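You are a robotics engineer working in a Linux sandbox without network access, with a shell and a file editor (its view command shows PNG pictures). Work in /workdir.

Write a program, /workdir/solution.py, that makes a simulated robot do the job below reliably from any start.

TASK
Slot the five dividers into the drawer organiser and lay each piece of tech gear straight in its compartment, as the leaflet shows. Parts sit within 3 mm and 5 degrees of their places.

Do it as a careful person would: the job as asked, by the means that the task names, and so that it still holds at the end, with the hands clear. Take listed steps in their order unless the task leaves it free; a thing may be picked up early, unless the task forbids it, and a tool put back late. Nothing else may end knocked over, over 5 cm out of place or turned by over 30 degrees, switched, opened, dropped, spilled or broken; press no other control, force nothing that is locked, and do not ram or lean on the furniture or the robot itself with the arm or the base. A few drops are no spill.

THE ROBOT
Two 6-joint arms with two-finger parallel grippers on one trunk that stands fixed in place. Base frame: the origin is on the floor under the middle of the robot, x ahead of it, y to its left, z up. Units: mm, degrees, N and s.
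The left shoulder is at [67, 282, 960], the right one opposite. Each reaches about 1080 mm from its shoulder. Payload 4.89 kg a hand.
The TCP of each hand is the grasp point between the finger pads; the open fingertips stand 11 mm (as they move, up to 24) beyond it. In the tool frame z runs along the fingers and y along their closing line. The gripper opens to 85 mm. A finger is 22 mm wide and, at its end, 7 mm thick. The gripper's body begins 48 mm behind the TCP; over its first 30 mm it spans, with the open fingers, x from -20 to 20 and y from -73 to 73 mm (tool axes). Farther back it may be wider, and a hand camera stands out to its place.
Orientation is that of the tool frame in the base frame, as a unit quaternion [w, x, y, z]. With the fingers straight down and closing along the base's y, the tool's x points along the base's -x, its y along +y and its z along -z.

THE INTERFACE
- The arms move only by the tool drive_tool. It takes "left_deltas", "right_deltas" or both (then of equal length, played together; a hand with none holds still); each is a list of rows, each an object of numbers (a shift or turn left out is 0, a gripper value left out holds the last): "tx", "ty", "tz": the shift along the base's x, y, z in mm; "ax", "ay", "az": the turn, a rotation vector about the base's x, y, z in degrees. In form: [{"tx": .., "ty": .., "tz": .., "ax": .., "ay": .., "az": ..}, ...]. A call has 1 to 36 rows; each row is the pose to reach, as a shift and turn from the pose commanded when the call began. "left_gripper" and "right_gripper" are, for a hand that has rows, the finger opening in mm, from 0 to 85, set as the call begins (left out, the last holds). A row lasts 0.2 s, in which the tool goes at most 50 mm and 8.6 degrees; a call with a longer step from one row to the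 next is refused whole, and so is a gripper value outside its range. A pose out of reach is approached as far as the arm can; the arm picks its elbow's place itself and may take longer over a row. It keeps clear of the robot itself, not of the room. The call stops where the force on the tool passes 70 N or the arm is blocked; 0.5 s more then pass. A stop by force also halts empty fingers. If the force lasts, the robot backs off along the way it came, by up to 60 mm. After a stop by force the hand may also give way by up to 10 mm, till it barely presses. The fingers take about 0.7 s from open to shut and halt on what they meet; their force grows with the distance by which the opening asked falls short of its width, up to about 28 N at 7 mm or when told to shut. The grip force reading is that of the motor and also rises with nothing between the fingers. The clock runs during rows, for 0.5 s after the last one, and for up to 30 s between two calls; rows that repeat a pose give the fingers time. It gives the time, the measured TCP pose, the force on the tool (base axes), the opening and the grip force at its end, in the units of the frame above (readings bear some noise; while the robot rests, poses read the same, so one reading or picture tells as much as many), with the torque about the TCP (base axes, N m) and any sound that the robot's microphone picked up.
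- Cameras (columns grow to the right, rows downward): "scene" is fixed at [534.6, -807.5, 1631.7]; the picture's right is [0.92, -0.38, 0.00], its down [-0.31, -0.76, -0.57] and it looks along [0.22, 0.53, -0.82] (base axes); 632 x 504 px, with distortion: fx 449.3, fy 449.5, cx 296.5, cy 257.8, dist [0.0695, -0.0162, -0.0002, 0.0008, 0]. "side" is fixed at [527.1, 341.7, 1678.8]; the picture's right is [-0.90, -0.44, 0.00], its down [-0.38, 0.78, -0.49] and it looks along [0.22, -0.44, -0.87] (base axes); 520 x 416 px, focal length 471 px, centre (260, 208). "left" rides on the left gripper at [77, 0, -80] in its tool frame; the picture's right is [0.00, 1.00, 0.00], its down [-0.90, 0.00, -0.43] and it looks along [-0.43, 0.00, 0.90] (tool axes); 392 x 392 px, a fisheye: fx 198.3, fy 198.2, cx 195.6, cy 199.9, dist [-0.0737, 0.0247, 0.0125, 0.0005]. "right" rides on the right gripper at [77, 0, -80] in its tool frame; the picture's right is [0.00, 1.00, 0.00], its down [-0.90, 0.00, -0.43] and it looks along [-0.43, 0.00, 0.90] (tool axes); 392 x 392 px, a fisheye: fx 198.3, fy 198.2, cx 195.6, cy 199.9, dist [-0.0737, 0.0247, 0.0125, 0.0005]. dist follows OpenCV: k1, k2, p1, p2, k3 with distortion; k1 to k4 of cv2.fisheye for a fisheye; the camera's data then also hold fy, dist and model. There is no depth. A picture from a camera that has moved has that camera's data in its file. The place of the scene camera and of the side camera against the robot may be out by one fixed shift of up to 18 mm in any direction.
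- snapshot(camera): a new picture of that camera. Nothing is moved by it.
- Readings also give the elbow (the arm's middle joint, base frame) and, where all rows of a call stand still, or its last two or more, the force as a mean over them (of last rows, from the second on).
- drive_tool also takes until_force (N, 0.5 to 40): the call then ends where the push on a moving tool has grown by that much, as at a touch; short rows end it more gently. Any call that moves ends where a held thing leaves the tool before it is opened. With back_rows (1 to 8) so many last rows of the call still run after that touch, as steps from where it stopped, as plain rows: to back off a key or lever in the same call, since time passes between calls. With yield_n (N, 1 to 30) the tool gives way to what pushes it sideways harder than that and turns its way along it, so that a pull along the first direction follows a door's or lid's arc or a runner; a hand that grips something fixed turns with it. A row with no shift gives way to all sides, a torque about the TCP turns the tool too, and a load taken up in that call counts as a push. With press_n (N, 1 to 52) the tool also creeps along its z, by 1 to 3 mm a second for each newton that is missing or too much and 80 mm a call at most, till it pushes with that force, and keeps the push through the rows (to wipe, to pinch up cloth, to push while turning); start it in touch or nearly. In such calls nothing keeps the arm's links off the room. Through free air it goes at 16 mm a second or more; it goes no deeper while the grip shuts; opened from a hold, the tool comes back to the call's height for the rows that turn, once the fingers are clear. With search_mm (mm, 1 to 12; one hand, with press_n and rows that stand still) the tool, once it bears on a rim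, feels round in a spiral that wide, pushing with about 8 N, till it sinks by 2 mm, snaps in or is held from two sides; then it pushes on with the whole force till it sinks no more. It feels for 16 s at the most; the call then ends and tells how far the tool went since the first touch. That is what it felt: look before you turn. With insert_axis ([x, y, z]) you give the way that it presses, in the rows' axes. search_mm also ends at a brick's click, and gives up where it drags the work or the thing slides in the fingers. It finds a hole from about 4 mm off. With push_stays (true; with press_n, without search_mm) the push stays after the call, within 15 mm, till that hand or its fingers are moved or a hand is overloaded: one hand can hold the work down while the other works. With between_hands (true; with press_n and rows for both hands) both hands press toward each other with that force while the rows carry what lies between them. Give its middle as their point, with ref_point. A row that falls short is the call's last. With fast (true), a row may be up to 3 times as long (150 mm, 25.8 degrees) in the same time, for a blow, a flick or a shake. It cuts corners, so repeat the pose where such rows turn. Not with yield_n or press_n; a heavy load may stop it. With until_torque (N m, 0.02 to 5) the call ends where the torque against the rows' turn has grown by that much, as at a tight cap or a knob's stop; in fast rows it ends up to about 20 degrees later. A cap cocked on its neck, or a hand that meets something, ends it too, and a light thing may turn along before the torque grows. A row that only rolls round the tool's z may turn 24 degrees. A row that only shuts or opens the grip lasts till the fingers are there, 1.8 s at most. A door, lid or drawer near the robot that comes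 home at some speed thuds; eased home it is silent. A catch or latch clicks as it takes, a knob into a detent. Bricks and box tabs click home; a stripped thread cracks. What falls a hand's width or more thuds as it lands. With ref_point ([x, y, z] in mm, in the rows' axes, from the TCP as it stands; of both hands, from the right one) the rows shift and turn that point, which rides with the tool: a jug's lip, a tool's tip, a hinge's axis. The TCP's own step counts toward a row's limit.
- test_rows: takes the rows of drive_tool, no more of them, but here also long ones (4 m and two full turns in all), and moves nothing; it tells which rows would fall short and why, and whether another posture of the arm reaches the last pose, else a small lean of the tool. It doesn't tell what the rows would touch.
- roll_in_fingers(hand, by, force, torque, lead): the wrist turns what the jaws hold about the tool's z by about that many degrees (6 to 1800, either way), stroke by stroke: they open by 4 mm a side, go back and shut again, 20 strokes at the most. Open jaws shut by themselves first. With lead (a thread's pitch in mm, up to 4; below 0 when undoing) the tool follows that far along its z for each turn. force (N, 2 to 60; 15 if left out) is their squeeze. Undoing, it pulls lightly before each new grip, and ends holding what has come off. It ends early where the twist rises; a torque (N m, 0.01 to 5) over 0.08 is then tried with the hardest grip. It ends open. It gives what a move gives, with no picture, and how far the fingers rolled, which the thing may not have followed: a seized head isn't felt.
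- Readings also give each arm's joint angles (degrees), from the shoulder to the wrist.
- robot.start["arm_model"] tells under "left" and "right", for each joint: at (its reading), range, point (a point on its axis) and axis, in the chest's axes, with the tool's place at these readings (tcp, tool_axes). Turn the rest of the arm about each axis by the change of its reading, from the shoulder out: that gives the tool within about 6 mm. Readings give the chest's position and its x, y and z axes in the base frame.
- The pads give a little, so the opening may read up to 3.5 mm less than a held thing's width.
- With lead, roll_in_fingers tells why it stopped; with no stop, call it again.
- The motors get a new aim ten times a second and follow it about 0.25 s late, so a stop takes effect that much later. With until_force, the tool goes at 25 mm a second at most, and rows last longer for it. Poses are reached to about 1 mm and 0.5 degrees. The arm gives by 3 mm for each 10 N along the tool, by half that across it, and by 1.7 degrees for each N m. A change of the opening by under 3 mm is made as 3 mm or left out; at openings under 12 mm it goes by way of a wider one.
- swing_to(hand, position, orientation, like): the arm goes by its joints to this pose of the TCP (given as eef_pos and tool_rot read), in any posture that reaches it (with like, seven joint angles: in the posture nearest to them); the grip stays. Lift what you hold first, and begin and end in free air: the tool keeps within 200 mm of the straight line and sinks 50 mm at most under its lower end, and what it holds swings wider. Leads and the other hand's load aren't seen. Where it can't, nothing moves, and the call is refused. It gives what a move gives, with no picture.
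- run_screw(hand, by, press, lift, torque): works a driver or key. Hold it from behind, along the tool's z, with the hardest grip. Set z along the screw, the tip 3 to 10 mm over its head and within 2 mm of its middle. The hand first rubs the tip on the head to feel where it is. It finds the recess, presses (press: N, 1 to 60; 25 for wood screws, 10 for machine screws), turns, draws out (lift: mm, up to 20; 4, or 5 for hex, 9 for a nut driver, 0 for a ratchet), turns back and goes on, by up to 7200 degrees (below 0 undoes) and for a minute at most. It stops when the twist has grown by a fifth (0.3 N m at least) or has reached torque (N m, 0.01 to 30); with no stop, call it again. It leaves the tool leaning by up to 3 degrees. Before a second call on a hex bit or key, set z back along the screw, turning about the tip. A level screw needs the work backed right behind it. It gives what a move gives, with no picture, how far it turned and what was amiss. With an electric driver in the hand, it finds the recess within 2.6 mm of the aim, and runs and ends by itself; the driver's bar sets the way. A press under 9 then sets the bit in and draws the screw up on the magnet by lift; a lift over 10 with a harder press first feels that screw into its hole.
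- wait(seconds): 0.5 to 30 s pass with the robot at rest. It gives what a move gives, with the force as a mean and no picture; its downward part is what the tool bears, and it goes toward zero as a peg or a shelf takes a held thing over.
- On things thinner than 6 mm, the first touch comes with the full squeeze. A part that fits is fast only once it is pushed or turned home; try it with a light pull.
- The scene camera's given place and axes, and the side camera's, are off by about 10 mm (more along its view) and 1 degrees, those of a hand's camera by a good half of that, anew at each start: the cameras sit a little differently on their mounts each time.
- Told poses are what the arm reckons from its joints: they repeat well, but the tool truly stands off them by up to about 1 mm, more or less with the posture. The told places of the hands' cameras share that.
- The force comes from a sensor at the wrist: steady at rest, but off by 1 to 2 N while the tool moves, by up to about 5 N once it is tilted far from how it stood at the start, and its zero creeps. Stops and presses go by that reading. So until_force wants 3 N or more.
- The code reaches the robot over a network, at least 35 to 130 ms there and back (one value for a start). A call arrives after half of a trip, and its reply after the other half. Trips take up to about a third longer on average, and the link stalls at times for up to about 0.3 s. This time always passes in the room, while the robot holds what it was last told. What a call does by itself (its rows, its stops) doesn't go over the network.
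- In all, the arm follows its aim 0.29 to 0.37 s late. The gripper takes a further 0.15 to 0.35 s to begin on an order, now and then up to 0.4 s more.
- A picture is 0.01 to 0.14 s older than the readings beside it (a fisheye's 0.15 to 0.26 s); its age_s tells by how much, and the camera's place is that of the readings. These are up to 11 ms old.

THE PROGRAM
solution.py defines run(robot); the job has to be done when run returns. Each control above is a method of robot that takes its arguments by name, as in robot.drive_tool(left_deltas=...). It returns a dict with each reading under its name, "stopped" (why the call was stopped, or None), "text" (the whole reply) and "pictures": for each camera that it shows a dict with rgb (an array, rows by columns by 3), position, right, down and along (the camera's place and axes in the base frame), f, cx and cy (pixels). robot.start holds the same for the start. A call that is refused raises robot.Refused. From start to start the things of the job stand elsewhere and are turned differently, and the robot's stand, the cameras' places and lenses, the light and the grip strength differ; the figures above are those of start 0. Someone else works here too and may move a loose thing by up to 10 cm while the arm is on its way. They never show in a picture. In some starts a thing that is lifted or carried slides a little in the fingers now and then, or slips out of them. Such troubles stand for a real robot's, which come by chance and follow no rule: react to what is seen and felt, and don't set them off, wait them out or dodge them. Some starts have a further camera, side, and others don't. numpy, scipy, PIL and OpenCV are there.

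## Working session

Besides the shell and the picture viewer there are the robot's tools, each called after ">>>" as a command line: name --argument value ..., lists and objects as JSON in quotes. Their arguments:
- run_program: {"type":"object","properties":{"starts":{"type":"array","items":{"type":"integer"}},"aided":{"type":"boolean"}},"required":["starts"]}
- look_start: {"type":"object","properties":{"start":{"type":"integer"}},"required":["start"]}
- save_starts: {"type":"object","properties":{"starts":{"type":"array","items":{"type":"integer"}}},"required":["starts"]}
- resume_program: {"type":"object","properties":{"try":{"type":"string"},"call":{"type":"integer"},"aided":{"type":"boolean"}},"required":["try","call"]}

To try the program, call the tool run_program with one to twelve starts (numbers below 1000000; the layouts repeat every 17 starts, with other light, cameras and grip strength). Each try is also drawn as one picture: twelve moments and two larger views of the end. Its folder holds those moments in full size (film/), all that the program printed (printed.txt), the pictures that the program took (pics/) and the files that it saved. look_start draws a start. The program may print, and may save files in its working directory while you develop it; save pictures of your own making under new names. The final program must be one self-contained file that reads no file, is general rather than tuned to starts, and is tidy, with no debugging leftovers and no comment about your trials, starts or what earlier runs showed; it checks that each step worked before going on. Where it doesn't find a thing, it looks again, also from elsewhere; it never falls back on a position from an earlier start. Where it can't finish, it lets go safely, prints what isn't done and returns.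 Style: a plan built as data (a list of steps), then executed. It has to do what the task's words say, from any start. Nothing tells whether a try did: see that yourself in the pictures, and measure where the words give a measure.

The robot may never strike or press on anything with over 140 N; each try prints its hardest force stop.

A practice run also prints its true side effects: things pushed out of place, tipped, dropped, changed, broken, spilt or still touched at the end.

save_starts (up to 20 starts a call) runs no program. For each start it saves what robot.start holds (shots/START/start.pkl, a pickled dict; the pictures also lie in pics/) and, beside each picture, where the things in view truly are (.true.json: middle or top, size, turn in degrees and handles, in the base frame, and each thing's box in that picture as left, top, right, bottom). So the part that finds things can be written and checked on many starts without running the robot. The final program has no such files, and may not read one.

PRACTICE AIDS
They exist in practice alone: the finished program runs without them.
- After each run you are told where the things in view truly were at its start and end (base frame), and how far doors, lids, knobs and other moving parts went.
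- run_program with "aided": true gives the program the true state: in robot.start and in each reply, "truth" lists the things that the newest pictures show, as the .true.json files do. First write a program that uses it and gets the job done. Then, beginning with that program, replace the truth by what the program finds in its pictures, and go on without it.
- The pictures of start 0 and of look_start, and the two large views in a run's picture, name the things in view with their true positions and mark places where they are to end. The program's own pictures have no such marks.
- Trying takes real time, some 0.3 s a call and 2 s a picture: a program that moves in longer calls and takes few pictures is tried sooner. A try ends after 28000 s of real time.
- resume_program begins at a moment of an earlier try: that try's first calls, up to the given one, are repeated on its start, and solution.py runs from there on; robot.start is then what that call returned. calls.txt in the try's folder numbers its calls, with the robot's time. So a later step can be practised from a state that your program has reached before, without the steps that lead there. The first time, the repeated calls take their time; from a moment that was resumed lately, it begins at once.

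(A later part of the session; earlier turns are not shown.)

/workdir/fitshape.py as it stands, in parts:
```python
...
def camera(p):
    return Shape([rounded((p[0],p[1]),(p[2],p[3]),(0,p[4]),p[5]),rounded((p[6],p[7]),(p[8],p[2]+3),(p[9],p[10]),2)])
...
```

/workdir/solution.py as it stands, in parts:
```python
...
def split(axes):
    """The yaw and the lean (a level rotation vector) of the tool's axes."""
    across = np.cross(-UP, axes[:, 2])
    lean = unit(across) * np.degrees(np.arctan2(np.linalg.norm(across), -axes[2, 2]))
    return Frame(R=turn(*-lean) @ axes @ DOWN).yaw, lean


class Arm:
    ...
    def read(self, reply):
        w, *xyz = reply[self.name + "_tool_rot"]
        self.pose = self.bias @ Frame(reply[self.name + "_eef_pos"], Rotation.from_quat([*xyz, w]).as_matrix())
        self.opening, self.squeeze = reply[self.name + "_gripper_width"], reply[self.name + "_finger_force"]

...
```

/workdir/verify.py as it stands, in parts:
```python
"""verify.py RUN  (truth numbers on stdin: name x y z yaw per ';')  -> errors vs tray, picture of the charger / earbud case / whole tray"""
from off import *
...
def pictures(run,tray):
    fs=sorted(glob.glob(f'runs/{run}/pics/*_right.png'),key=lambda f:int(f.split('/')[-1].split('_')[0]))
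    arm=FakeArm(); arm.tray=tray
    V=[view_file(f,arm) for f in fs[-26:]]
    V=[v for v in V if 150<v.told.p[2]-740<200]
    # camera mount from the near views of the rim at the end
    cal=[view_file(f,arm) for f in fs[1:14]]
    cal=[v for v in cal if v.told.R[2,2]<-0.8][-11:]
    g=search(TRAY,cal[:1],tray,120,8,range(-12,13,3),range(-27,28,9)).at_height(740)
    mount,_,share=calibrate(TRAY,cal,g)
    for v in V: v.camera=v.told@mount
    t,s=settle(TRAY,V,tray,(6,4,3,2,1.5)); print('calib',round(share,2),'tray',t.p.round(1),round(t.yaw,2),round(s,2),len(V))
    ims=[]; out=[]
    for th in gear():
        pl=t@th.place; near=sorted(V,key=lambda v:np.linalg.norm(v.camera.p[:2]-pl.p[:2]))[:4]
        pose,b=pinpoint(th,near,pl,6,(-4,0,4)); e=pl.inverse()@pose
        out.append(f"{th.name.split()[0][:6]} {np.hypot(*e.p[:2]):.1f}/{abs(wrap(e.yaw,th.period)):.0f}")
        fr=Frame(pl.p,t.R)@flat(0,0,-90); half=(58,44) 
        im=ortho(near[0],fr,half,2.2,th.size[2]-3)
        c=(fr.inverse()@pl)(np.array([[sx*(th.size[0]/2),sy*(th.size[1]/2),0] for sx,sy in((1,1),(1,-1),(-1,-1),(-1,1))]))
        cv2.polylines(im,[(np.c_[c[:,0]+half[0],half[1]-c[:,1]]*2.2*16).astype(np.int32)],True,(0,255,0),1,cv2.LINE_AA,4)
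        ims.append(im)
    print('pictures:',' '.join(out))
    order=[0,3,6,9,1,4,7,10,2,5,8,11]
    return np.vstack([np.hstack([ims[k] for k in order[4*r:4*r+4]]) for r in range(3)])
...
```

>>> run_program --starts '[111,112,113,114,115,116,117,118,119,120]'

```text
start 111: the program ran to its end; ended at 1669 s after 626 calls; force stops 0; side effects: none; picture: runs/052_start111/film.png
truly, at the start (base frame, mm): drawer organiser middle [736.0, -110.0, 757.0], turned -90.0 degrees; long divider middle [883.0, -113.0, 758.0], turned -88.0 degrees; long divider middle [907.0, -112.0, 758.0], turned -88.0 degrees; short divider middle [931.0, -112.0, 758.0], turned -88.0 degrees; short divider middle [955.0, -111.0, 758.0], turned -88.0 degrees; short divider middle [979.0, -110.0, 758.0], turned -88.0 degrees; pink travel mouse middle [625.0, -412.0, 755.0], turned 96.0 degrees; green clip microphone carton middle [695.0, 145.0, 757.0], turned 22.0 degrees; purple power bank middle [872.0, 145.0, 752.0], turned 88.0 degrees; mini shotgun microphone middle [970.0, -404.0, 757.0], turned -10.0 degrees; white watch strap carton middle [725.0, 282.0, 752.0], turned -17.0 degrees; folded red tripod middle [926.0, -542.0, 753.0], turned 170.0 degrees; blue phone clamp middle [797.0, 132.0, 756.0], turned -9.0 degrees; orange battery case middle [719.0, -378.0, 750.0], turned -33.0 degrees; grey action camera middle [840.0, -358.0, 761.0], turned -23.0 degrees; yellow card safe middle [952.0, 221.0, 750.0], turned -37.0 degrees
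truly, at the end (base frame, mm): drawer organiser middle [736.0, -113.0, 757.0], turned -90.0 degrees; long divider middle [703.0, -113.0, 758.0], turned -90.0 degrees; long divider middle [767.0, -113.0, 758.0], turned -90.0 degrees; short divider middle [736.0, -48.0, 758.0], turned -180.0 degrees; short divider middle [736.0, -113.0, 758.0], turned 0.0 degrees; short divider middle [736.0, -178.0, 758.0], turned -180.0 degrees; pink travel mouse middle [660.0, 11.0, 759.0], turned -89.0 degrees; green clip microphone carton middle [811.0, 9.0, 761.0], turned 90.0 degrees; purple power bank middle [811.0, -235.0, 756.0], turned -90.0 degrees; mini shotgun microphone middle [661.0, -235.0, 762.0], turned -90.0 degrees; white watch strap carton middle [736.0, 9.0, 756.0], turned -90.0 degrees; folded red tripod middle [735.0, -230.0, 757.0], turned -90.0 degrees; blue phone clamp middle [660.0, -81.0, 760.0], turned 0.0 degrees; orange battery case middle [812.0, -80.0, 754.0], turned 0.0 degrees; grey action camera middle [661.0, -144.0, 765.0], turned 0.0 degrees; yellow card safe middle [810.0, -146.0, 754.0], turned 0.0 degrees
mouse: it isn't where it was
All is in place.

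start 112: the program ran to its end; ended at 3218 s after 1046 calls; force stops 0; side effects: none; picture: runs/052_start112/film.png
truly, at the start (base frame, mm): drawer organiser middle [730.0, -125.0, 757.0], turned -90.0 degrees; long divider middle [879.0, -122.0, 758.0], turned -92.0 degrees; long divider middle [903.0, -122.0, 758.0], turned -92.0 degrees; short divider middle [927.0, -123.0, 758.0], turned -92.0 degrees; short divider middle [951.0, -124.0, 758.0], turned -92.0 degrees; short divider middle [975.0, -124.0, 758.0], turned -92.0 degrees; pink travel mouse middle [671.0, -356.0, 755.0], turned -5.0 degrees; green clip microphone carton middle [662.0, 281.0, 757.0], turned 72.0 degrees; purple power bank middle [921.0, 249.0, 752.0], turned -58.0 degrees; mini shotgun microphone middle [1028.0, -455.0, 757.0], turned -32.0 degrees; white watch strap carton middle [801.0, 235.0, 752.0], turned 16.0 degrees; folded red tripod middle [811.0, -546.0, 753.0], turned -172.0 degrees; blue phone clamp middle [784.0, 169.0, 756.0], turned 12.0 degrees; orange battery case middle [906.0, -376.0, 750.0], turned 103.0 degrees; grey action camera middle [660.0, -556.0, 761.0], turned -149.0 degrees; yellow card safe middle [642.0, 143.0, 750.0], turned -122.0 degrees
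truly, at the end (base frame, mm): drawer organiser middle [732.0, -124.0, 757.0], turned -90.0 degrees; long divider middle [700.0, -123.0, 758.0], turned -90.0 degrees; long divider middle [763.0, -124.0, 758.0], turned -90.0 degrees; short divider middle [732.0, -59.0, 758.0], turned 180.0 degrees; short divider middle [731.0, -124.0, 758.0], turned 180.0 degrees; short divider middle [731.0, -189.0, 758.0], turned 180.0 degrees; pink travel mouse middle [658.0, 0.0, 759.0], turned -89.0 degrees; green clip microphone carton middle [806.0, -2.0, 761.0], turned -91.0 degrees; purple power bank middle [806.0, -246.0, 756.0], turned -90.0 degrees; mini shotgun microphone middle [657.0, -245.0, 761.0], turned -90.0 degrees; white watch strap carton middle [731.0, -2.0, 756.0], turned -90.0 degrees; folded red tripod middle [732.0, -243.0, 757.0], turned -90.0 degrees; blue phone clamp middle [657.0, -91.0, 760.0], turned 0.0 degrees; orange battery case middle [808.0, -91.0, 754.0], turned 180.0 degrees; grey action camera middle [657.0, -155.0, 765.0], turned 0.0 degrees; yellow card safe middle [807.0, -156.0, 754.0], turned 180.0 degrees
mouse: it slipped out of the fingers
earbud case: it slipped out of the fingers
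action camera: it isn't where it was
action camera: the fingers didn't close on it
All is in place.

start 113: the program ran to its end; ended at 1811 s after 670 calls; force stops 0; side effects: none; picture: runs/052_start113/film.png
truly, at the start (base frame, mm): drawer organiser middle [721.0, -77.0, 757.0], turned -91.0 degrees; long divider middle [870.0, -146.0, 758.0], turned -92.0 degrees; long divider middle [894.0, -147.0, 758.0], turned -92.0 degrees; short divider middle [918.0, -148.0, 758.0], turned -92.0 degrees; short divider middle [942.0, -148.0, 758.0], turned -92.0 degrees; short divider middle [966.0, -149.0, 758.0], turned -92.0 degrees; pink travel mouse middle [931.0, -534.0, 755.0], turned -73.0 degrees; green clip microphone carton middle [659.0, 187.0, 757.0], turned 9.0 degrees; purple power bank middle [917.0, 111.0, 752.0], turned -35.0 degrees; mini shotgun microphone middle [908.0, -407.0, 757.0], turned 132.0 degrees; white watch strap carton middle [765.0, 298.0, 752.0], turned -49.0 degrees; folded red tripod middle [719.0, -448.0, 753.0], turned 136.0 degrees; blue phone clamp middle [1030.0, 243.0, 756.0], turned -92.0 degrees; orange battery case middle [705.0, -563.0, 750.0], turned -17.0 degrees; grey action camera middle [989.0, -398.0, 761.0], turned 93.0 degrees; yellow card safe middle [935.0, 216.0, 750.0], turned 67.0 degrees
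truly, at the end (base frame, mm): drawer organiser middle [720.0, -78.0, 757.0], turned -91.0 degrees; long divider middle [688.0, -77.0, 758.0], turned -91.0 degrees; long divider middle [753.0, -78.0, 758.0], turned -91.0 degrees; short divider middle [721.0, -13.0, 758.0], turned 179.0 degrees; short divider middle [720.0, -78.0, 758.0], turned 179.0 degrees; short divider middle [719.0, -143.0, 758.0], turned 179.0 degrees; pink travel mouse middle [649.0, 46.0, 759.0], turned -91.0 degrees; green clip microphone carton middle [797.0, 44.0, 761.0], turned -90.0 degrees; purple power bank middle [793.0, -201.0, 756.0], turned -90.0 degrees; mini shotgun microphone middle [644.0, -199.0, 761.0], turned -91.0 degrees; white watch strap carton middle [722.0, 44.0, 756.0], turned -91.0 degrees; folded red tripod middle [719.0, -198.0, 757.0], turned -91.0 degrees; blue phone clamp middle [645.0, -44.0, 760.0], turned 179.0 degrees; orange battery case middle [797.0, -47.0, 754.0], turned -1.0 degrees; grey action camera middle [644.0, -108.0, 765.0], turned -1.0 degrees; yellow card safe middle [794.0, -111.0, 754.0], turned -1.0 degrees
All is in place.

start 114: the program ran to its end; ended at 1711 s after 641 calls; force stops 0; side effects: none; picture: runs/052_start114/film.png
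truly, at the start (base frame, mm): drawer organiser middle [736.0, -210.0, 757.0], turned -90.0 degrees; long divider middle [887.0, -232.0, 758.0], turned -90.0 degrees; long divider middle [911.0, -232.0, 758.0], turned -90.0 degrees; short divider middle [935.0, -232.0, 758.0], turned -90.0 degrees; short divider middle [959.0, -232.0, 758.0], turned -90.0 degrees; short divider middle [983.0, -232.0, 758.0], turned -90.0 degrees; pink travel mouse middle [636.0, -464.0, 755.0], turned -26.0 degrees; green clip microphone carton middle [806.0, 44.0, 757.0], turned 102.0 degrees; purple power bank middle [774.0, 198.0, 752.0], turned -51.0 degrees; mini shotgun microphone middle [750.0, -533.0, 757.0], turned -124.0 degrees; white watch strap carton middle [638.0, 91.0, 752.0], turned -116.0 degrees; folded red tripod middle [859.0, -646.0, 753.0], turned 136.0 degrees; blue phone clamp middle [891.0, 161.0, 756.0], turned -163.0 degrees; orange battery case middle [627.0, -641.0, 750.0], turned 0.0 degrees; grey action camera middle [840.0, -442.0, 761.0], turned 117.0 degrees; yellow card safe middle [1019.0, 220.0, 750.0], turned -32.0 degrees
truly, at the end (base frame, mm): drawer organiser middle [736.0, -212.0, 757.0], turned -90.0 degrees; long divider middle [704.0, -212.0, 758.0], turned -90.0 degrees; long divider middle [768.0, -212.0, 758.0], turned -90.0 degrees; short divider middle [736.0, -147.0, 758.0], turned 180.0 degrees; short divider middle [736.0, -212.0, 758.0], turned 0.0 degrees; short divider middle [736.0, -277.0, 758.0], turned 180.0 degrees; pink travel mouse middle [661.0, -90.0, 759.0], turned -91.0 degrees; green clip microphone carton middle [813.0, -89.0, 761.0], turned 90.0 degrees; purple power bank middle [810.0, -334.0, 756.0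], turned -90.0 degrees; mini shotgun microphone middle [660.0, -332.0, 762.0], turned -90.0 degrees; white watch strap carton middle [736.0, -89.0, 756.0], turned -90.0 degrees; folded red tripod middle [735.0, -330.0, 757.0], turned -90.0 degrees; blue phone clamp middle [662.0, -179.0, 760.0], turned 180.0 degrees; orange battery case middle [812.0, -180.0, 754.0], turned 0.0 degrees; grey action camera middle [661.0, -243.0, 765.0], turned 0.0 degrees; yellow card safe middle [811.0, -244.0, 754.0], turned 0.0 degrees
card safe: it doesn't go all the way down
All is in place.

start 115: the program ran to its end; ended at 1838 s after 665 calls; force stops 0; side effects: none; picture: runs/052_start115/film.png
truly, at the start (base frame, mm): drawer organiser middle [714.0, -134.0, 757.0], turned -91.0 degrees; long divider middle [860.0, -82.0, 758.0], turned -90.0 degrees; long divider middle [884.0, -82.0, 758.0], turned -90.0 degrees; short divider middle [908.0, -82.0, 758.0], turned -90.0 degrees; short divider middle [932.0, -82.0, 758.0], turned -90.0 degrees; short divider middle [956.0, -82.0, 758.0], turned -90.0 degrees; pink travel mouse middle [742.0, -557.0, 755.0], turned -73.0 degrees; green clip microphone carton middle [645.0, 152.0, 757.0], turned 55.0 degrees; purple power bank middle [915.0, 145.0, 752.0], turned 175.0 degrees; mini shotgun microphone middle [886.0, -372.0, 757.0], turned -2.0 degrees; white watch strap carton middle [770.0, 308.0, 752.0], turned 127.0 degrees; folded red tripod middle [667.0, -429.0, 753.0], turned 179.0 degrees; blue phone clamp middle [801.0, 132.0, 756.0], turned 4.0 degrees; orange battery case middle [950.0, -481.0, 750.0], turned -50.0 degrees; grey action camera middle [830.0, -446.0, 761.0],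 turned 171.0 degrees; yellow card safe middle [904.0, 317.0, 750.0], turned 99.0 degrees
truly, at the end (base frame, mm): drawer organiser middle [712.0, -136.0, 757.0], turned -91.0 degrees; long divider middle [680.0, -135.0, 758.0], turned -91.0 degrees; long divider middle [744.0, -137.0, 758.0], turned -91.0 degrees; short divider middle [712.0, -71.0, 758.0], turned 179.0 degrees; short divider middle [712.0, -136.0, 758.0], turned 179.0 degrees; short divider middle [711.0, -201.0, 758.0], turned 179.0 degrees; pink travel mouse middle [637.0, -14.0, 759.0], turned -90.0 degrees; green clip microphone carton middle [787.0, -15.0, 761.0], turned 89.0 degrees; purple power bank middle [785.0, -258.0, 756.0], turned -91.0 degrees; mini shotgun microphone middle [635.0, -258.0, 761.0], turned -90.0 degrees; white watch strap carton middle [713.0, -13.0, 756.0], turned 89.0 degrees; folded red tripod middle [710.0, -255.0, 757.0], turned -90.0 degrees; blue phone clamp middle [637.0, -104.0, 760.0], turned 0.0 degrees; orange battery case middle [786.0, -105.0, 754.0], turned -1.0 degrees; grey action camera middle [637.0, -168.0, 765.0], turned -1.0 degrees; yellow card safe middle [786.0, -170.0, 754.0], turned 179.0 degrees
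All is in place.

start 116: the program ran to its end; ended at 1794 s after 657 calls; force stops 0; side effects: none; picture: runs/052_start116/film.png
truly, at the start (base frame, mm): drawer organiser middle [718.0, -217.0, 757.0], turned -91.0 degrees; long divider middle [887.0, -242.0, 758.0], turned -90.0 degrees; long divider middle [911.0, -242.0, 758.0], turned -90.0 degrees; short divider middle [935.0, -242.0, 758.0], turned -90.0 degrees; short divider middle [959.0, -242.0, 758.0], turned -90.0 degrees; short divider middle [983.0, -243.0, 758.0], turned -90.0 degrees; pink travel mouse middle [796.0, -652.0, 755.0], turned -23.0 degrees; green clip microphone carton middle [656.0, 138.0, 757.0], turned -17.0 degrees; purple power bank middle [872.0, 44.0, 752.0], turned 64.0 degrees; mini shotgun microphone middle [1037.0, -507.0, 757.0], turned 104.0 degrees; white watch strap carton middle [792.0, 71.0, 752.0], turned -84.0 degrees; folded red tripod middle [894.0, -482.0, 753.0], turned 118.0 degrees; blue phone clamp middle [879.0, 160.0, 756.0], turned 28.0 degrees; orange battery case middle [751.0, -443.0, 750.0], turned -1.0 degrees; grey action camera middle [706.0, -514.0, 761.0], turned -146.0 degrees; yellow card safe middle [963.0, 187.0, 750.0], turned 115.0 degrees
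truly, at the end (base frame, mm): drawer organiser middle [719.0, -219.0, 757.0], turned -91.0 degrees; long divider middle [687.0, -219.0, 758.0], turned -91.0 degrees; long divider middle [752.0, -220.0, 758.0], turned -91.0 degrees; short divider middle [720.0, -155.0, 758.0], turned 179.0 degrees; short divider middle [719.0, -220.0, 758.0], turned 179.0 degrees; short divider middle [718.0, -284.0, 758.0], turned 179.0 degrees; pink travel mouse middle [646.0, -95.0, 759.0], turned -91.0 degrees; green clip microphone carton middle [797.0, -97.0, 761.0], turned -91.0 degrees; purple power bank middle [793.0, -343.0, 756.0], turned -91.0 degrees; mini shotgun microphone middle [643.0, -340.0, 761.0], turned -91.0 degrees; white watch strap carton middle [722.0, -97.0, 756.0], turned -91.0 degrees; folded red tripod middle [717.0, -339.0, 757.0], turned -91.0 degrees; blue phone clamp middle [645.0, -186.0, 760.0], turned -1.0 degrees; orange battery case middle [795.0, -188.0, 754.0], turned -1.0 degrees; grey action camera middle [644.0, -250.0, 765.0], turned -1.0 degrees; yellow card safe middle [795.0, -252.0, 754.0], turned 179.0 degrees
white carton: it isn't where it was
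All is in place.

start 117: the program ran to its end; ended at 1916 s after 689 calls; force stops 0; side effects: none; picture: runs/052_start117/film.png
truly, at the start (base frame, mm): drawer organiser middle [726.0, -216.0, 757.0], turned -91.0 degrees; long divider middle [882.0, -188.0, 758.0], turned -89.0 degrees; long divider middle [906.0, -188.0, 758.0], turned -89.0 degrees; short divider middle [930.0, -187.0, 758.0], turned -89.0 degrees; short divider middle [954.0, -187.0, 758.0], turned -89.0 degrees; short divider middle [978.0, -186.0, 758.0], turned -89.0 degrees; pink travel mouse middle [708.0, -476.0, 755.0], turned -40.0 degrees; green clip microphone carton middle [659.0, 61.0, 757.0], turned 28.0 degrees; purple power bank middle [922.0, 205.0, 752.0], turned 149.0 degrees; mini shotgun microphone middle [956.0, -502.0, 757.0], turned 35.0 degrees; white watch strap carton middle [798.0, 79.0, 752.0], turned -109.0 degrees; folded red tripod middle [726.0, -583.0, 753.0], turned 179.0 degrees; blue phone clamp middle [889.0, 97.0, 756.0], turned -132.0 degrees; orange battery case middle [857.0, -630.0, 750.0], turned 80.0 degrees; grey action camera middle [873.0, -518.0, 761.0], turned -86.0 degrees; yellow card safe middle [710.0, 154.0, 750.0], turned -93.0 degrees
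truly, at the end (base frame, mm): drawer organiser middle [726.0, -217.0, 757.0], turned -91.0 degrees; long divider middle [694.0, -217.0, 758.0], turned -91.0 degrees; long divider middle [759.0, -217.0, 758.0], turned -91.0 degrees; short divider middle [727.0, -152.0, 758.0], turned 179.0 degrees; short divider middle [726.0, -217.0, 758.0], turned 179.0 degrees; short divider middle [726.0, -282.0, 758.0], turned -1.0 degrees; pink travel mouse middle [653.0, -94.0, 759.0], turned -91.0 degrees; green clip microphone carton middle [803.0, -96.0, 761.0], turned 89.0 degrees; purple power bank middle [799.0, -339.0, 756.0], turned -91.0 degrees; mini shotgun microphone middle [649.0, -338.0, 762.0], turned -91.0 degrees; white watch strap carton middle [727.0, -95.0, 756.0], turned -91.0 degrees; folded red tripod middle [725.0, -335.0, 757.0], turned -91.0 degrees; blue phone clamp middle [652.0, -184.0, 760.0], turned 179.0 degrees; orange battery case middle [802.0, -185.0, 754.0], turned 179.0 degrees; grey action camera middle [651.0, -247.0, 765.0], turned -1.0 degrees; yellow card safe middle [800.0, -250.0, 754.0], turned 179.0 degrees
short divider 2: it slipped out of the fingers
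tripod: it slipped out of the fingers
All is in place.

start 118: the program ran to its end; ended at 2009 s after 746 calls; force stops 0; side effects: none; picture: runs/052_start118/film.png
truly, at the start (base frame, mm): drawer organiser middle [720.0, -207.0, 757.0], turned -91.0 degrees; long divider middle [879.0, -207.0, 758.0], turned -85.0 degrees; long divider middle [903.0, -205.0, 758.0], turned -85.0 degrees; short divider middle [927.0, -203.0, 758.0], turned -85.0 degrees; short divider middle [951.0, -201.0, 758.0], turned -85.0 degrees; short divider middle [975.0, -199.0, 758.0], turned -85.0 degrees; pink travel mouse middle [729.0, -477.0, 755.0], turned -148.0 degrees; green clip microphone carton middle [669.0, 29.0, 757.0], turned -11.0 degrees; purple power bank middle [860.0, 109.0, 752.0], turned -65.0 degrees; mini shotgun microphone middle [878.0, -488.0, 757.0], turned 64.0 degrees; white watch strap carton middle [726.0, 183.0, 752.0], turned -89.0 degrees; folded red tripod middle [835.0, -692.0, 753.0], turned -2.0 degrees; blue phone clamp middle [634.0, 213.0, 756.0], turned -58.0 degrees; orange battery case middle [792.0, -614.0, 750.0], turned 109.0 degrees; grey action camera middle [675.0, -656.0, 761.0], turned 155.0 degrees; yellow card safe middle [855.0, 218.0, 750.0], turned -4.0 degrees
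truly, at the end (base frame, mm): drawer organiser middle [720.0, -209.0, 757.0], turned -91.0 degrees; long divider middle [688.0, -208.0, 758.0], turned -91.0 degrees; long divider middle [752.0, -210.0, 758.0], turned -91.0 degrees; short divider middle [721.0, -144.0, 758.0], turned 179.0 degrees; short divider middle [720.0, -209.0, 758.0], turned -1.0 degrees; short divider middle [719.0, -274.0, 758.0], turned -1.0 degrees; pink travel mouse middle [648.0, -85.0, 759.0], turned -91.0 degrees; green clip microphone carton middle [796.0, -89.0, 761.0], turned -91.0 degrees; purple power bank middle [793.0, -332.0, 756.0], turned -91.0 degrees; mini shotgun microphone middle [643.0, -329.0, 762.0], turned -92.0 degrees; white watch strap carton middle [723.0, -86.0, 756.0], turned -91.0 degrees; folded red tripod middle [718.0, -327.0, 757.0], turned -91.0 degrees; blue phone clamp middle [646.0, -175.0, 760.0], turned -1.0 degrees; orange battery case middle [797.0, -178.0, 754.0], turned 179.0 degrees; grey action camera middle [644.0, -239.0, 765.0], turned -1.0 degrees; yellow card safe middle [794.0, -242.0, 754.0], turned -1.0 degrees
mouse: it isn't where it was
All is in place.

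start 119: the program ran to its end; ended at 1710 s after 616 calls; force stops 0; side effects: none; picture: runs/052_start119/film.png
truly, at the start (base frame, mm): drawer organiser middle [729.0, -209.0, 757.0], turned -91.0 degrees; long divider middle [890.0, -210.0, 758.0], turned -90.0 degrees; long divider middle [914.0, -210.0, 758.0], turned -90.0 degrees; short divider middle [938.0, -210.0, 758.0], turned -90.0 degrees; short divider middle [962.0, -210.0, 758.0], turned -90.0 degrees; short divider middle [986.0, -210.0, 758.0], turned -90.0 degrees; pink travel mouse middle [749.0, -468.0, 755.0], turned 4.0 degrees; green clip microphone carton middle [760.0, 78.0, 757.0], turned -46.0 degrees; purple power bank middle [744.0, 203.0, 752.0], turned -162.0 degrees; mini shotgun microphone middle [932.0, -468.0, 757.0], turned 94.0 degrees; white watch strap carton middle [645.0, 199.0, 752.0], turned -70.0 degrees; folded red tripod middle [1032.0, -502.0, 753.0], turned -104.0 degrees; blue phone clamp middle [883.0, 87.0, 756.0], turned 15.0 degrees; orange battery case middle [759.0, -686.0, 750.0], turned -71.0 degrees; grey action camera middle [862.0, -471.0, 761.0], turned 38.0 degrees; yellow card safe middle [991.0, 112.0, 750.0], turned -132.0 degrees
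truly, at the end (base frame, mm): drawer organiser middle [728.0, -208.0, 757.0], turned -91.0 degrees; long divider middle [696.0, -207.0, 758.0], turned -91.0 degrees; long divider middle [760.0, -209.0, 758.0], turned -91.0 degrees; short divider middle [730.0, -143.0, 758.0], turned 179.0 degrees; short divider middle [728.0, -208.0, 758.0], turned 179.0 degrees; short divider middle [727.0, -273.0, 758.0], turned -1.0 degrees; pink travel mouse middle [656.0, -84.0, 759.0], turned -92.0 degrees; green clip microphone carton middle [805.0, -88.0, 761.0], turned -91.0 degrees; purple power bank middle [800.0, -331.0, 756.0], turned -91.0 degrees; mini shotgun microphone middle [650.0, -328.0, 761.0], turned -91.0 degrees; white watch strap carton middle [730.0, -86.0, 756.0], turned -92.0 degrees; folded red tripod middle [725.0, -327.0, 757.0], turned -92.0 degrees; blue phone clamp middle [654.0, -175.0, 760.0], turned -1.0 degrees; orange battery case middle [805.0, -178.0, 754.0], turned -1.0 degrees; grey action camera middle [653.0, -238.0, 765.0], turned -1.0 degrees; yellow card safe middle [803.0, -242.0, 754.0], turned 179.0 degrees
All is in place.

start 120: the program ran to its end; ended at 1963 s after 712 calls; force stops 0; side effects: none; picture: runs/052_start120/film.png
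truly, at the start (base frame, mm): drawer organiser middle [725.0, -197.0, 757.0], turned -89.0 degrees; long divider middle [878.0, -286.0, 758.0], turned -91.0 degrees; long divider middle [902.0, -286.0, 758.0], turned -91.0 degrees; short divider middle [926.0, -287.0, 758.0], turned -91.0 degrees; short divider middle [950.0, -287.0, 758.0], turned -91.0 degrees; short divider middle [974.0, -287.0, 758.0], turned -91.0 degrees; pink travel mouse middle [724.0, -450.0, 755.0], turned -23.0 degrees; green clip microphone carton middle [631.0, 73.0, 757.0], turned -85.0 degrees; purple power bank middle [743.0, 62.0, 752.0], turned -179.0 degrees; mini shotgun microphone middle [829.0, -647.0, 757.0], turned 97.0 degrees; white watch strap carton middle [875.0, 53.0, 752.0], turned -32.0 degrees; folded red tripod middle [841.0, -478.0, 753.0], turned 95.0 degrees; blue phone clamp middle [992.0, 171.0, 756.0], turned -110.0 degrees; orange battery case middle [763.0, -635.0, 750.0], turned 76.0 degrees; grey action camera middle [1030.0, -535.0, 761.0], turned -107.0 degrees; yellow card safe middle [827.0, 152.0, 750.0], turned 148.0 degrees
truly, at the end (base frame, mm): drawer organiser middle [724.0, -197.0, 757.0], turned -89.0 degrees; long divider middle [691.0, -198.0, 758.0], turned -89.0 degrees; long divider middle [756.0, -197.0, 758.0], turned -89.0 degrees; short divider middle [723.0, -132.0, 758.0], turned -179.0 degrees; short divider middle [724.0, -198.0, 758.0], turned -179.0 degrees; short divider middle [724.0, -262.0, 758.0], turned 1.0 degrees; pink travel mouse middle [647.0, -76.0, 759.0], turned -88.0 degrees; green clip microphone carton middle [797.0, -74.0, 761.0], turned -89.0 degrees; purple power bank middle [800.0, -317.0, 756.0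], turned -89.0 degrees; mini shotgun microphone middle [649.0, -319.0, 761.0], turned -89.0 degrees; white watch strap carton middle [722.0, -76.0, 756.0], turned -89.0 degrees; folded red tripod middle [725.0, -315.0, 757.0], turned -89.0 degrees; blue phone clamp middle [648.0, -166.0, 760.0], turned -180.0 degrees; orange battery case middle [799.0, -164.0, 754.0], turned -179.0 degrees; grey action camera middle [649.0, -230.0, 765.0], turned 1.0 degrees; yellow card safe middle [798.0, -229.0, 754.0], turned -179.0 degrees
All is in place.
```

```bash
cd /workdir && cmp solution.py old/solution_ctx10b.py && cmp solution.py runs/052_start111/solution.py
sed -i 's/for f in fs\[-26:\]\]/for f in fs[-45:]]/; s/g=search(TRAY,cal\[:1\]/g=search(TRAY_BY_HUE,cal[:1]/; s/calibrate(TRAY,cal,g)/calibrate(TRAY,cal,g,TRAY_BY_HUE)/; s/near=sorted(V,key/near=sorted(V[-24:],key/' verify.py
python - <<'E'
s=open('verify.py').read()
s=s.replace("near=sorted(V[-24:],key=lambda v:np.linalg.norm(v.camera.p[:2]-pl.p[:2]))[:4]","near=[v for v in V[::-1] if np.linalg.norm(v.camera.p[:2]-pl.p[:2])<62][:4] or sorted(V,key=lambda v:np.linalg.norm(v.camera.p[:2]-pl.p[:2]))[:4]; near.sort(key=lambda v:np.linalg.norm(v.camera.p[:2]-pl.p[:2]))")
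open('verify.py','w').write(s)
E
python verify.py <<'E'
052_start111: tray 736 -113 757 -90; long 703 -113 758 -90; long 767 -113 758 -90; short 736 -48 758 -180; short 736 -113 758 0; short 736 -178 758 -180; mouse 660 11 759 -89; green 811 9 761 90; bank 811 -235 756 -90; microphone 661 -235 762 -90; white 736 9 756 -90; tripod 735 -230 757 -90; clamp 660 -81 760 0; battery 812 -80 754 0; camera 661 -144 765 0; safe 810 -146 754 0
052_start112: tray 732 -124 757 -90; long 700 -123 758 -90; long 763 -124 758 -90; short 732 -59 758 180; short 731 -124 758 180; short 731 -189 758 180; mouse 658 0 759 -89; green 806 -2 761 -91; bank 806 -246 756 -90; microphone 657 -245 761 -90; white 731 -2 756 -90; tripod 732 -243 757 -90; clamp 657 -91 760 0; battery 808 -91 754 180; camera 657 -155 765 0; safe 807 -156 754 180
052_start113: tray 720 -78 757 -91; long 688 -77 758 -91; long 753 -78 758 -91; short 721 -13 758 179; short 720 -78 758 179; short 719 -143 758 179; mouse 649 46 759 -91; green 797 44 761 -90; bank 793 -201 756 -90; microphone 644 -199 761 -91; white 722 44 756 -91; tripod 719 -198 757 -91; clamp 645 -44 760 179; battery 797 -47 754 -1; camera 644 -108 765 -1; safe 794 -111 754 -1
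052_start114: tray 736 -212 757 -90; long 704 -212 758 -90; long 768 -212 758 -90; short 736 -147 758 180; short 736 -212 758 0; short 736 -277 758 180; mouse 661 -90 759 -91; green 813 -89 761 90; bank 810 -334 756 -90; microphone 660 -332 762 -90; white 736 -89 756 -90; tripod 735 -330 757 -90; clamp 662 -179 760 180; battery 812 -180 754 0; camera 661 -243 765 0; safe 811 -244 754 0
052_start115: tray 712 -136 757 -91; long 680 -135 758 -91; long 744 -137 758 -91; short 712 -71 758 179; short 712 -136 758 179; short 711 -201 758 179; mouse 637 -14 759 -90; green 787 -15 761 89; bank 785 -258 756 -91; microphone 635 -258 761 -90; white 713 -13 756 89; tripod 710 -255 757 -90; clamp 637 -104 760 0; battery 786 -105 754 -1; camera 637 -168 765 -1; safe 786 -170 754 179
052_start116: tray 719 -219 757 -91; long 687 -219 758 -91; long 752 -220 758 -91; short 720 -155 758 179; short 719 -220 758 179; short 718 -284 758 179; mouse 646 -95 759 -91; green 797 -97 761 -91; bank 793 -343 756 -91; microphone 643 -340 761 -91; white 722 -97 756 -91; tripod 717 -339 757 -91; clamp 645 -186 760 -1; battery 795 -188 754 -1; camera 644 -250 765 -1; safe 795 -252 754 179
052_start117: tray 726 -217 757 -91; long 694 -217 758 -91; long 759 -217 758 -91; short 727 -152 758 179; short 726 -217 758 179; short 726 -282 758 -1; mouse 653 -94 759 -91; green 803 -96 761 89; bank 799 -339 756 -91; microphone 649 -338 762 -91; white 727 -95 756 -91; tripod 725 -335 757 -91; clamp 652 -184 760 179; battery 802 -185 754 179; camera 651 -247 765 -1; safe 800 -250 754 179
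052_start118: tray 720 -209 757 -91; long 688 -208 758 -91; long 752 -210 758 -91; short 721 -144 758 179; short 720 -209 758 -1; short 719 -274 758 -1; mouse 648 -85 759 -91; green 796 -89 761 -91; bank 793 -332 756 -91; microphone 643 -329 762 -92; white 723 -86 756 -91; tripod 718 -327 757 -91; clamp 646 -175 760 -1; battery 797 -178 754 179; camera 644 -239 765 -1; safe 794 -242 754 -1
052_start119: tray 728 -208 757 -91; long 696 -207 758 -91; long 760 -209 758 -91; short 730 -143 758 179; short 728 -208 758 179; short 727 -273 758 -1; mouse 656 -84 759 -92; green 805 -88 761 -91; bank 800 -331 756 -91; microphone 650 -328 761 -91; white 730 -86 756 -92; tripod 725 -327 757 -92; clamp 654 -175 760 -1; battery 805 -178 754 -1; camera 653 -238 765 -1; safe 803 -242 754 179
052_start120: tray 724 -197 757 -89; long 691 -198 758 -89; long 756 -197 758 -89; short 723 -132 758 -179; short 724 -198 758 -179; short 724 -262 758 1; mouse 647 -76 759 -88; green 797 -74 761 -89; bank 800 -317 756 -89; microphone 649 -319 761 -89; white 722 -76 756 -89; tripod 725 -315 757 -89; clamp 648 -166 760 -180; battery 799 -164 754 -179; camera 649 -230 765 1; safe 798 -229 754 -179
E
python -c "
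import cv2,numpy as np
im=cv2.imread('verify.png'); T=np.split(im,10)
for n,ks in (('a',(0,1,2,3,4,5)),('b',(6,7,8,9))):
    cv2.imwrite(f'verify_{n}.png',cv2.resize(np.vstack([np.hstack([T[k],T[k+1]]) for k in ks[::2]]),None,fx=.62,fy=.62,interpolation=cv2.INTER_AREA))"
```

```text
052_start111
long 1.0/0 long 1.0/0 short 0.6/0 short 0.0/0 short 0.6/0 mouse 2.2/1 green 0.0/0 bank 0.0/0 microphone 0.0/0 white 0.0/0 tripod 2.2/0 clamp 1.0/0 battery 1.4/0 camera 1.0/0 safe 1.4/0
calib 0.99 tray [ 735.3 -112.4  740. ] 0.03 0.98 35
pictures: green 0.3/0 white 0.1/0 mouse 1.4/2 batter 1.4/0 charge 0.8/0 phone 1.0/0 card 0.8/0 earbud 0.2/0 action 0.9/0 power 0.2/0 tripod 2.0/0 microp 0.5/0
052_start112
long 1.0/0 long 1.0/0 short 0.6/0 short 1.0/0 short 1.2/0 mouse 2.2/1 green 1.0/1 bank 1.0/0 microphone 1.0/0 white 1.0/0 tripod 0.0/0 clamp 1.0/0 battery 1.4/0 camera 1.0/0 safe 0.0/0
calib 0.98 tray [ 731.7 -123.   740. ] -0.18 0.99 33
pictures: green 1.6/1 white 0.9/0 mouse 1.7/1 batter 0.9/0 charge 0.9/0 phone 1.1/0 card 0.5/0 earbud 1.1/1 action 1.6/1 power 0.5/0 tripod 0.1/0 microp 0.8/0
052_start113
long 0.4/0 long 1.1/0 short 0.6/0 short 0.0/0 short 0.6/0 mouse 2.0/0 green 1.3/1 bank 0.3/1 microphone 1.2/0 white 0.1/0 tripod 1.5/0 clamp 0.9/0 battery 1.5/0 camera 0.8/0 safe 0.5/0
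calib 0.92 tray [721.  -78.1 740. ] -0.88 0.96 40
pictures: green 1.1/1 white 0.5/0 mouse 2.0/2 batter 1.0/0 charge 1.7/0 phone 1.4/1 card 1.0/0 earbud 0.1/2 action 1.2/0 power 0.4/1 tripod 0.6/0 microp 1.0/1
052_start114
long 0.0/0 long 0.0/0 short 0.6/0 short 0.0/0 short 0.6/0 mouse 0.0/1 green 2.2/0 bank 1.0/0 microphone 2.2/0 white 1.0/0 tripod 1.4/0 clamp 1.4/0 battery 1.0/0 camera 1.0/0 safe 0.0/0
calib 0.99 tray [ 735.8 -211.8  740. ] -0.24 0.95 40
pictures: green 1.1/0 white 0.7/0 mouse 0.9/2 batter 0.7/0 charge 0.6/1 phone 0.4/0 card 0.2/0 earbud 0.7/1 action 0.7/0 power 1.1/0 tripod 1.0/0 microp 1.0/0
052_start115
long 0.4/0 long 0.4/0 short 1.3/0 short 0.0/0 short 0.6/0 mouse 2.5/1 green 2.1/0 bank 1.3/0 microphone 1.3/1 white 1.5/0 tripod 0.1/1 clamp 1.4/1 battery 1.6/0 camera 1.4/0 safe 0.8/0
calib 0.99 tray [ 710.8 -136.8  740. ] -0.63 0.96 40
pictures: green 1.0/0 white 1.2/0 mouse 0.9/1 batter 0.4/0 charge 0.5/0 phone 0.7/0 card 0.8/0 earbud 0.2/0 action 1.0/0 power 0.3/0 tripod 0.4/0 microp 0.7/0
052_start116
long 0.6/0 long 1.1/0 short 0.4/0 short 1.0/0 short 0.6/0 mouse 0.7/0 green 1.6/0 bank 1.3/0 microphone 1.2/0 white 0.9/0 tripod 1.0/0 clamp 0.5/0 battery 0.6/0 camera 0.6/0 safe 1.6/0
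calib 0.93 tray [ 719.7 -219.6  740. ] -0.96 0.93 37
pictures: green 1.3/0 white 0.7/0 mouse 0.6/1 batter 0.5/0 charge 1.2/0 phone 0.7/1 card 1.3/0 earbud 0.2/1 action 0.3/0 power 1.8/1 tripod 0.4/0 microp 0.6/0
052_start117
long 0.6/0 long 1.1/0 short 0.6/0 short 0.0/0 short 1.3/0 mouse 0.3/0 green 0.3/0 bank 1.3/0 microphone 0.3/0 white 1.1/0 tripod 1.5/0 clamp 0.5/0 battery 1.4/0 camera 0.9/0 safe 0.5/0
calib 0.94 tray [ 726.1 -216.8  740. ] -0.79 0.94 36
pictures: green 0.4/0 white 0.8/0 mouse 1.1/1 batter 0.6/0 charge 0.8/0 phone 0.7/1 card 0.9/0 earbud 0.8/1 action 0.9/0 power 0.7/1 tripod 0.8/0 microp 0.4/0
052_start118
long 0.4/0 long 0.4/0 short 0.6/0 short 0.0/0 short 0.6/0 mouse 1.1/0 green 1.3/0 bank 0.3/0 microphone 0.7/1 white 1.3/0 tripod 1.0/0 clamp 0.8/0 battery 1.5/0 camera 0.8/0 safe 0.5/0
calib 0.96 tray [ 720.3 -208.6  740. ] -1.26 0.99 30
pictures: green 1.7/0 white 0.9/0 mouse 1.0/0 batter 1.1/0 charge 0.8/0 phone 0.3/0 card 0.4/0 earbud 0.7/1 action 1.0/0 power 1.4/0 tripod 1.2/1 microp 0.4/0
052_start119
long 0.4/0 long 0.4/0 short 1.1/0 short 0.0/0 short 0.6/0 mouse 1.1/1 green 0.7/0 bank 0.9/0 microphone 1.1/0 white 0.1/1 tripod 1.0/1 clamp 0.5/0 battery 1.6/0 camera 0.9/0 safe 0.9/0
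calib 0.99 tray [ 727.5 -207.6  740. ] -1.39 0.99 35
pictures: green 0.5/0 white 0.7/0 mouse 0.5/2 batter 1.0/0 charge 0.7/0 phone 0.6/0 card 0.7/0 earbud 1.0/0 action 0.8/1 power 0.8/0 tripod 0.8/0 microp 0.7/0
052_start120
long 1.1/0 long 0.6/0 short 0.6/0 short 1.0/0 short 1.3/0 mouse 0.3/1 green 0.3/0 bank 1.3/0 microphone 2.5/0 white 1.0/0 tripod 1.5/0 clamp 0.6/1 battery 0.6/0 camera 0.6/0 safe 2.0/0
calib 1.0 tray [ 722.8 -196.8  740. ] 0.7 0.99 35
pictures: green 0.6/0 white 0.7/0 mouse 0.1/1 batter 1.0/0 charge 1.1/0 phone 0.8/1 card 1.1/0 earbud 0.7/0 action 0.8/0 power 0.4/0 tripod 1.3/0 microp 1.6/0
```

View /workdir/verify_a.png

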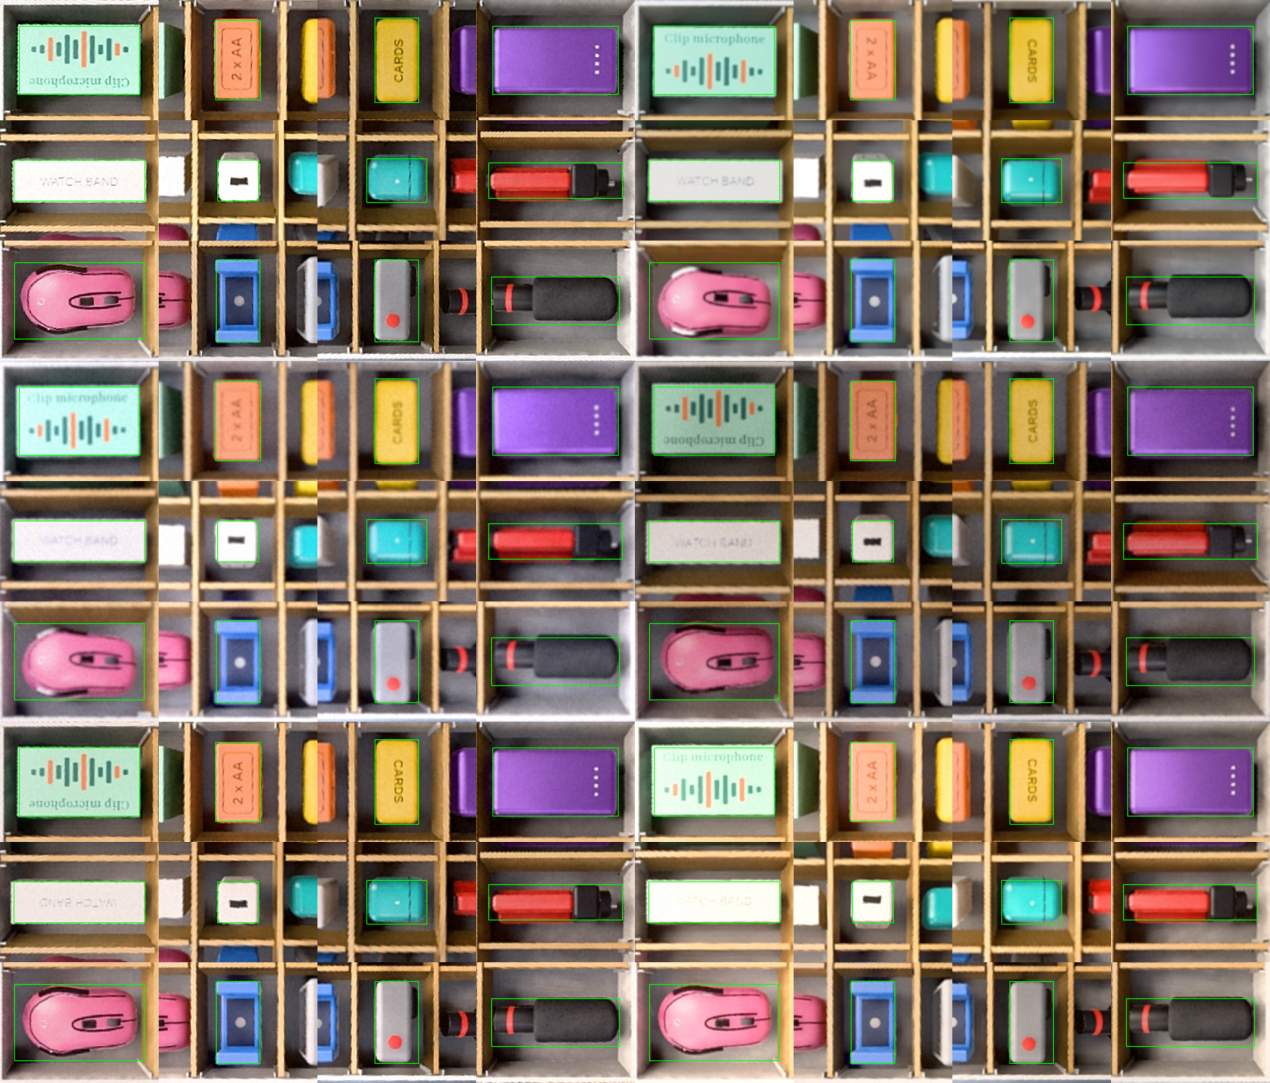

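View /workdir/verify_b.png

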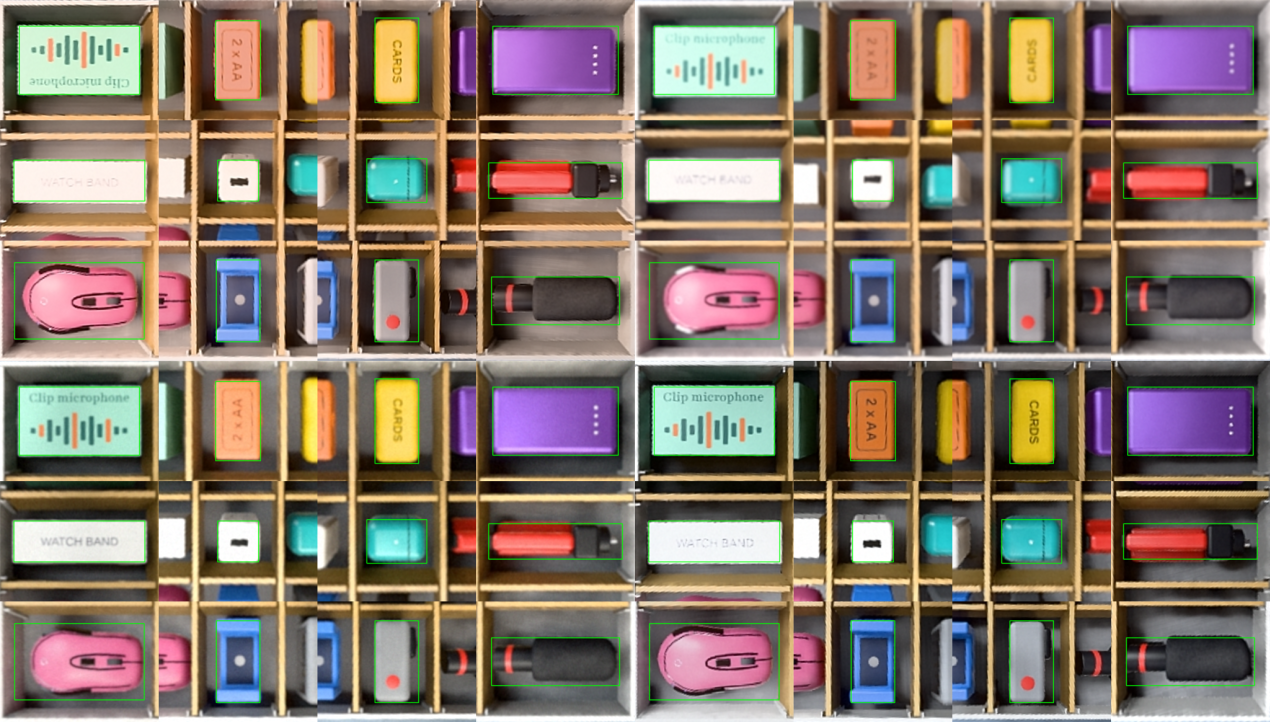

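```bash
cd /workdir && cmp solution.py runs/052_start120/solution.py && echo same; grep -n -E "open\(|pickle|json|truth|LOG|TAG\(|NOTE\(|sys\.|os\.|imwrite|imread|sleep" solution.py; grep -n -i -E "#.*(\brun [0-9]|\bstart [0-9]|trial|earlier run|debug|todo)" solution.py; grep -n "print(" solution.py; grep -n -E "^(import|from)" solution.py
```

```text
same
1818:                print(f"{thing.name}: {setback}")
1863:            print(f"Couldn't {what}: {trouble}")
1869:    print("Not in place: " + ", ".join(undone) if undone else "All is in place.")
6:import itertools
7:from contextlib import suppress
8:from dataclasses import dataclass, replace
9:from functools import cached_property, lru_cache
11:import cv2
12:import numpy as np
13:from scipy.optimize import least_squares
14:from scipy.spatial import ConvexHull
15:from scipy.spatial.transform import Rotation
```

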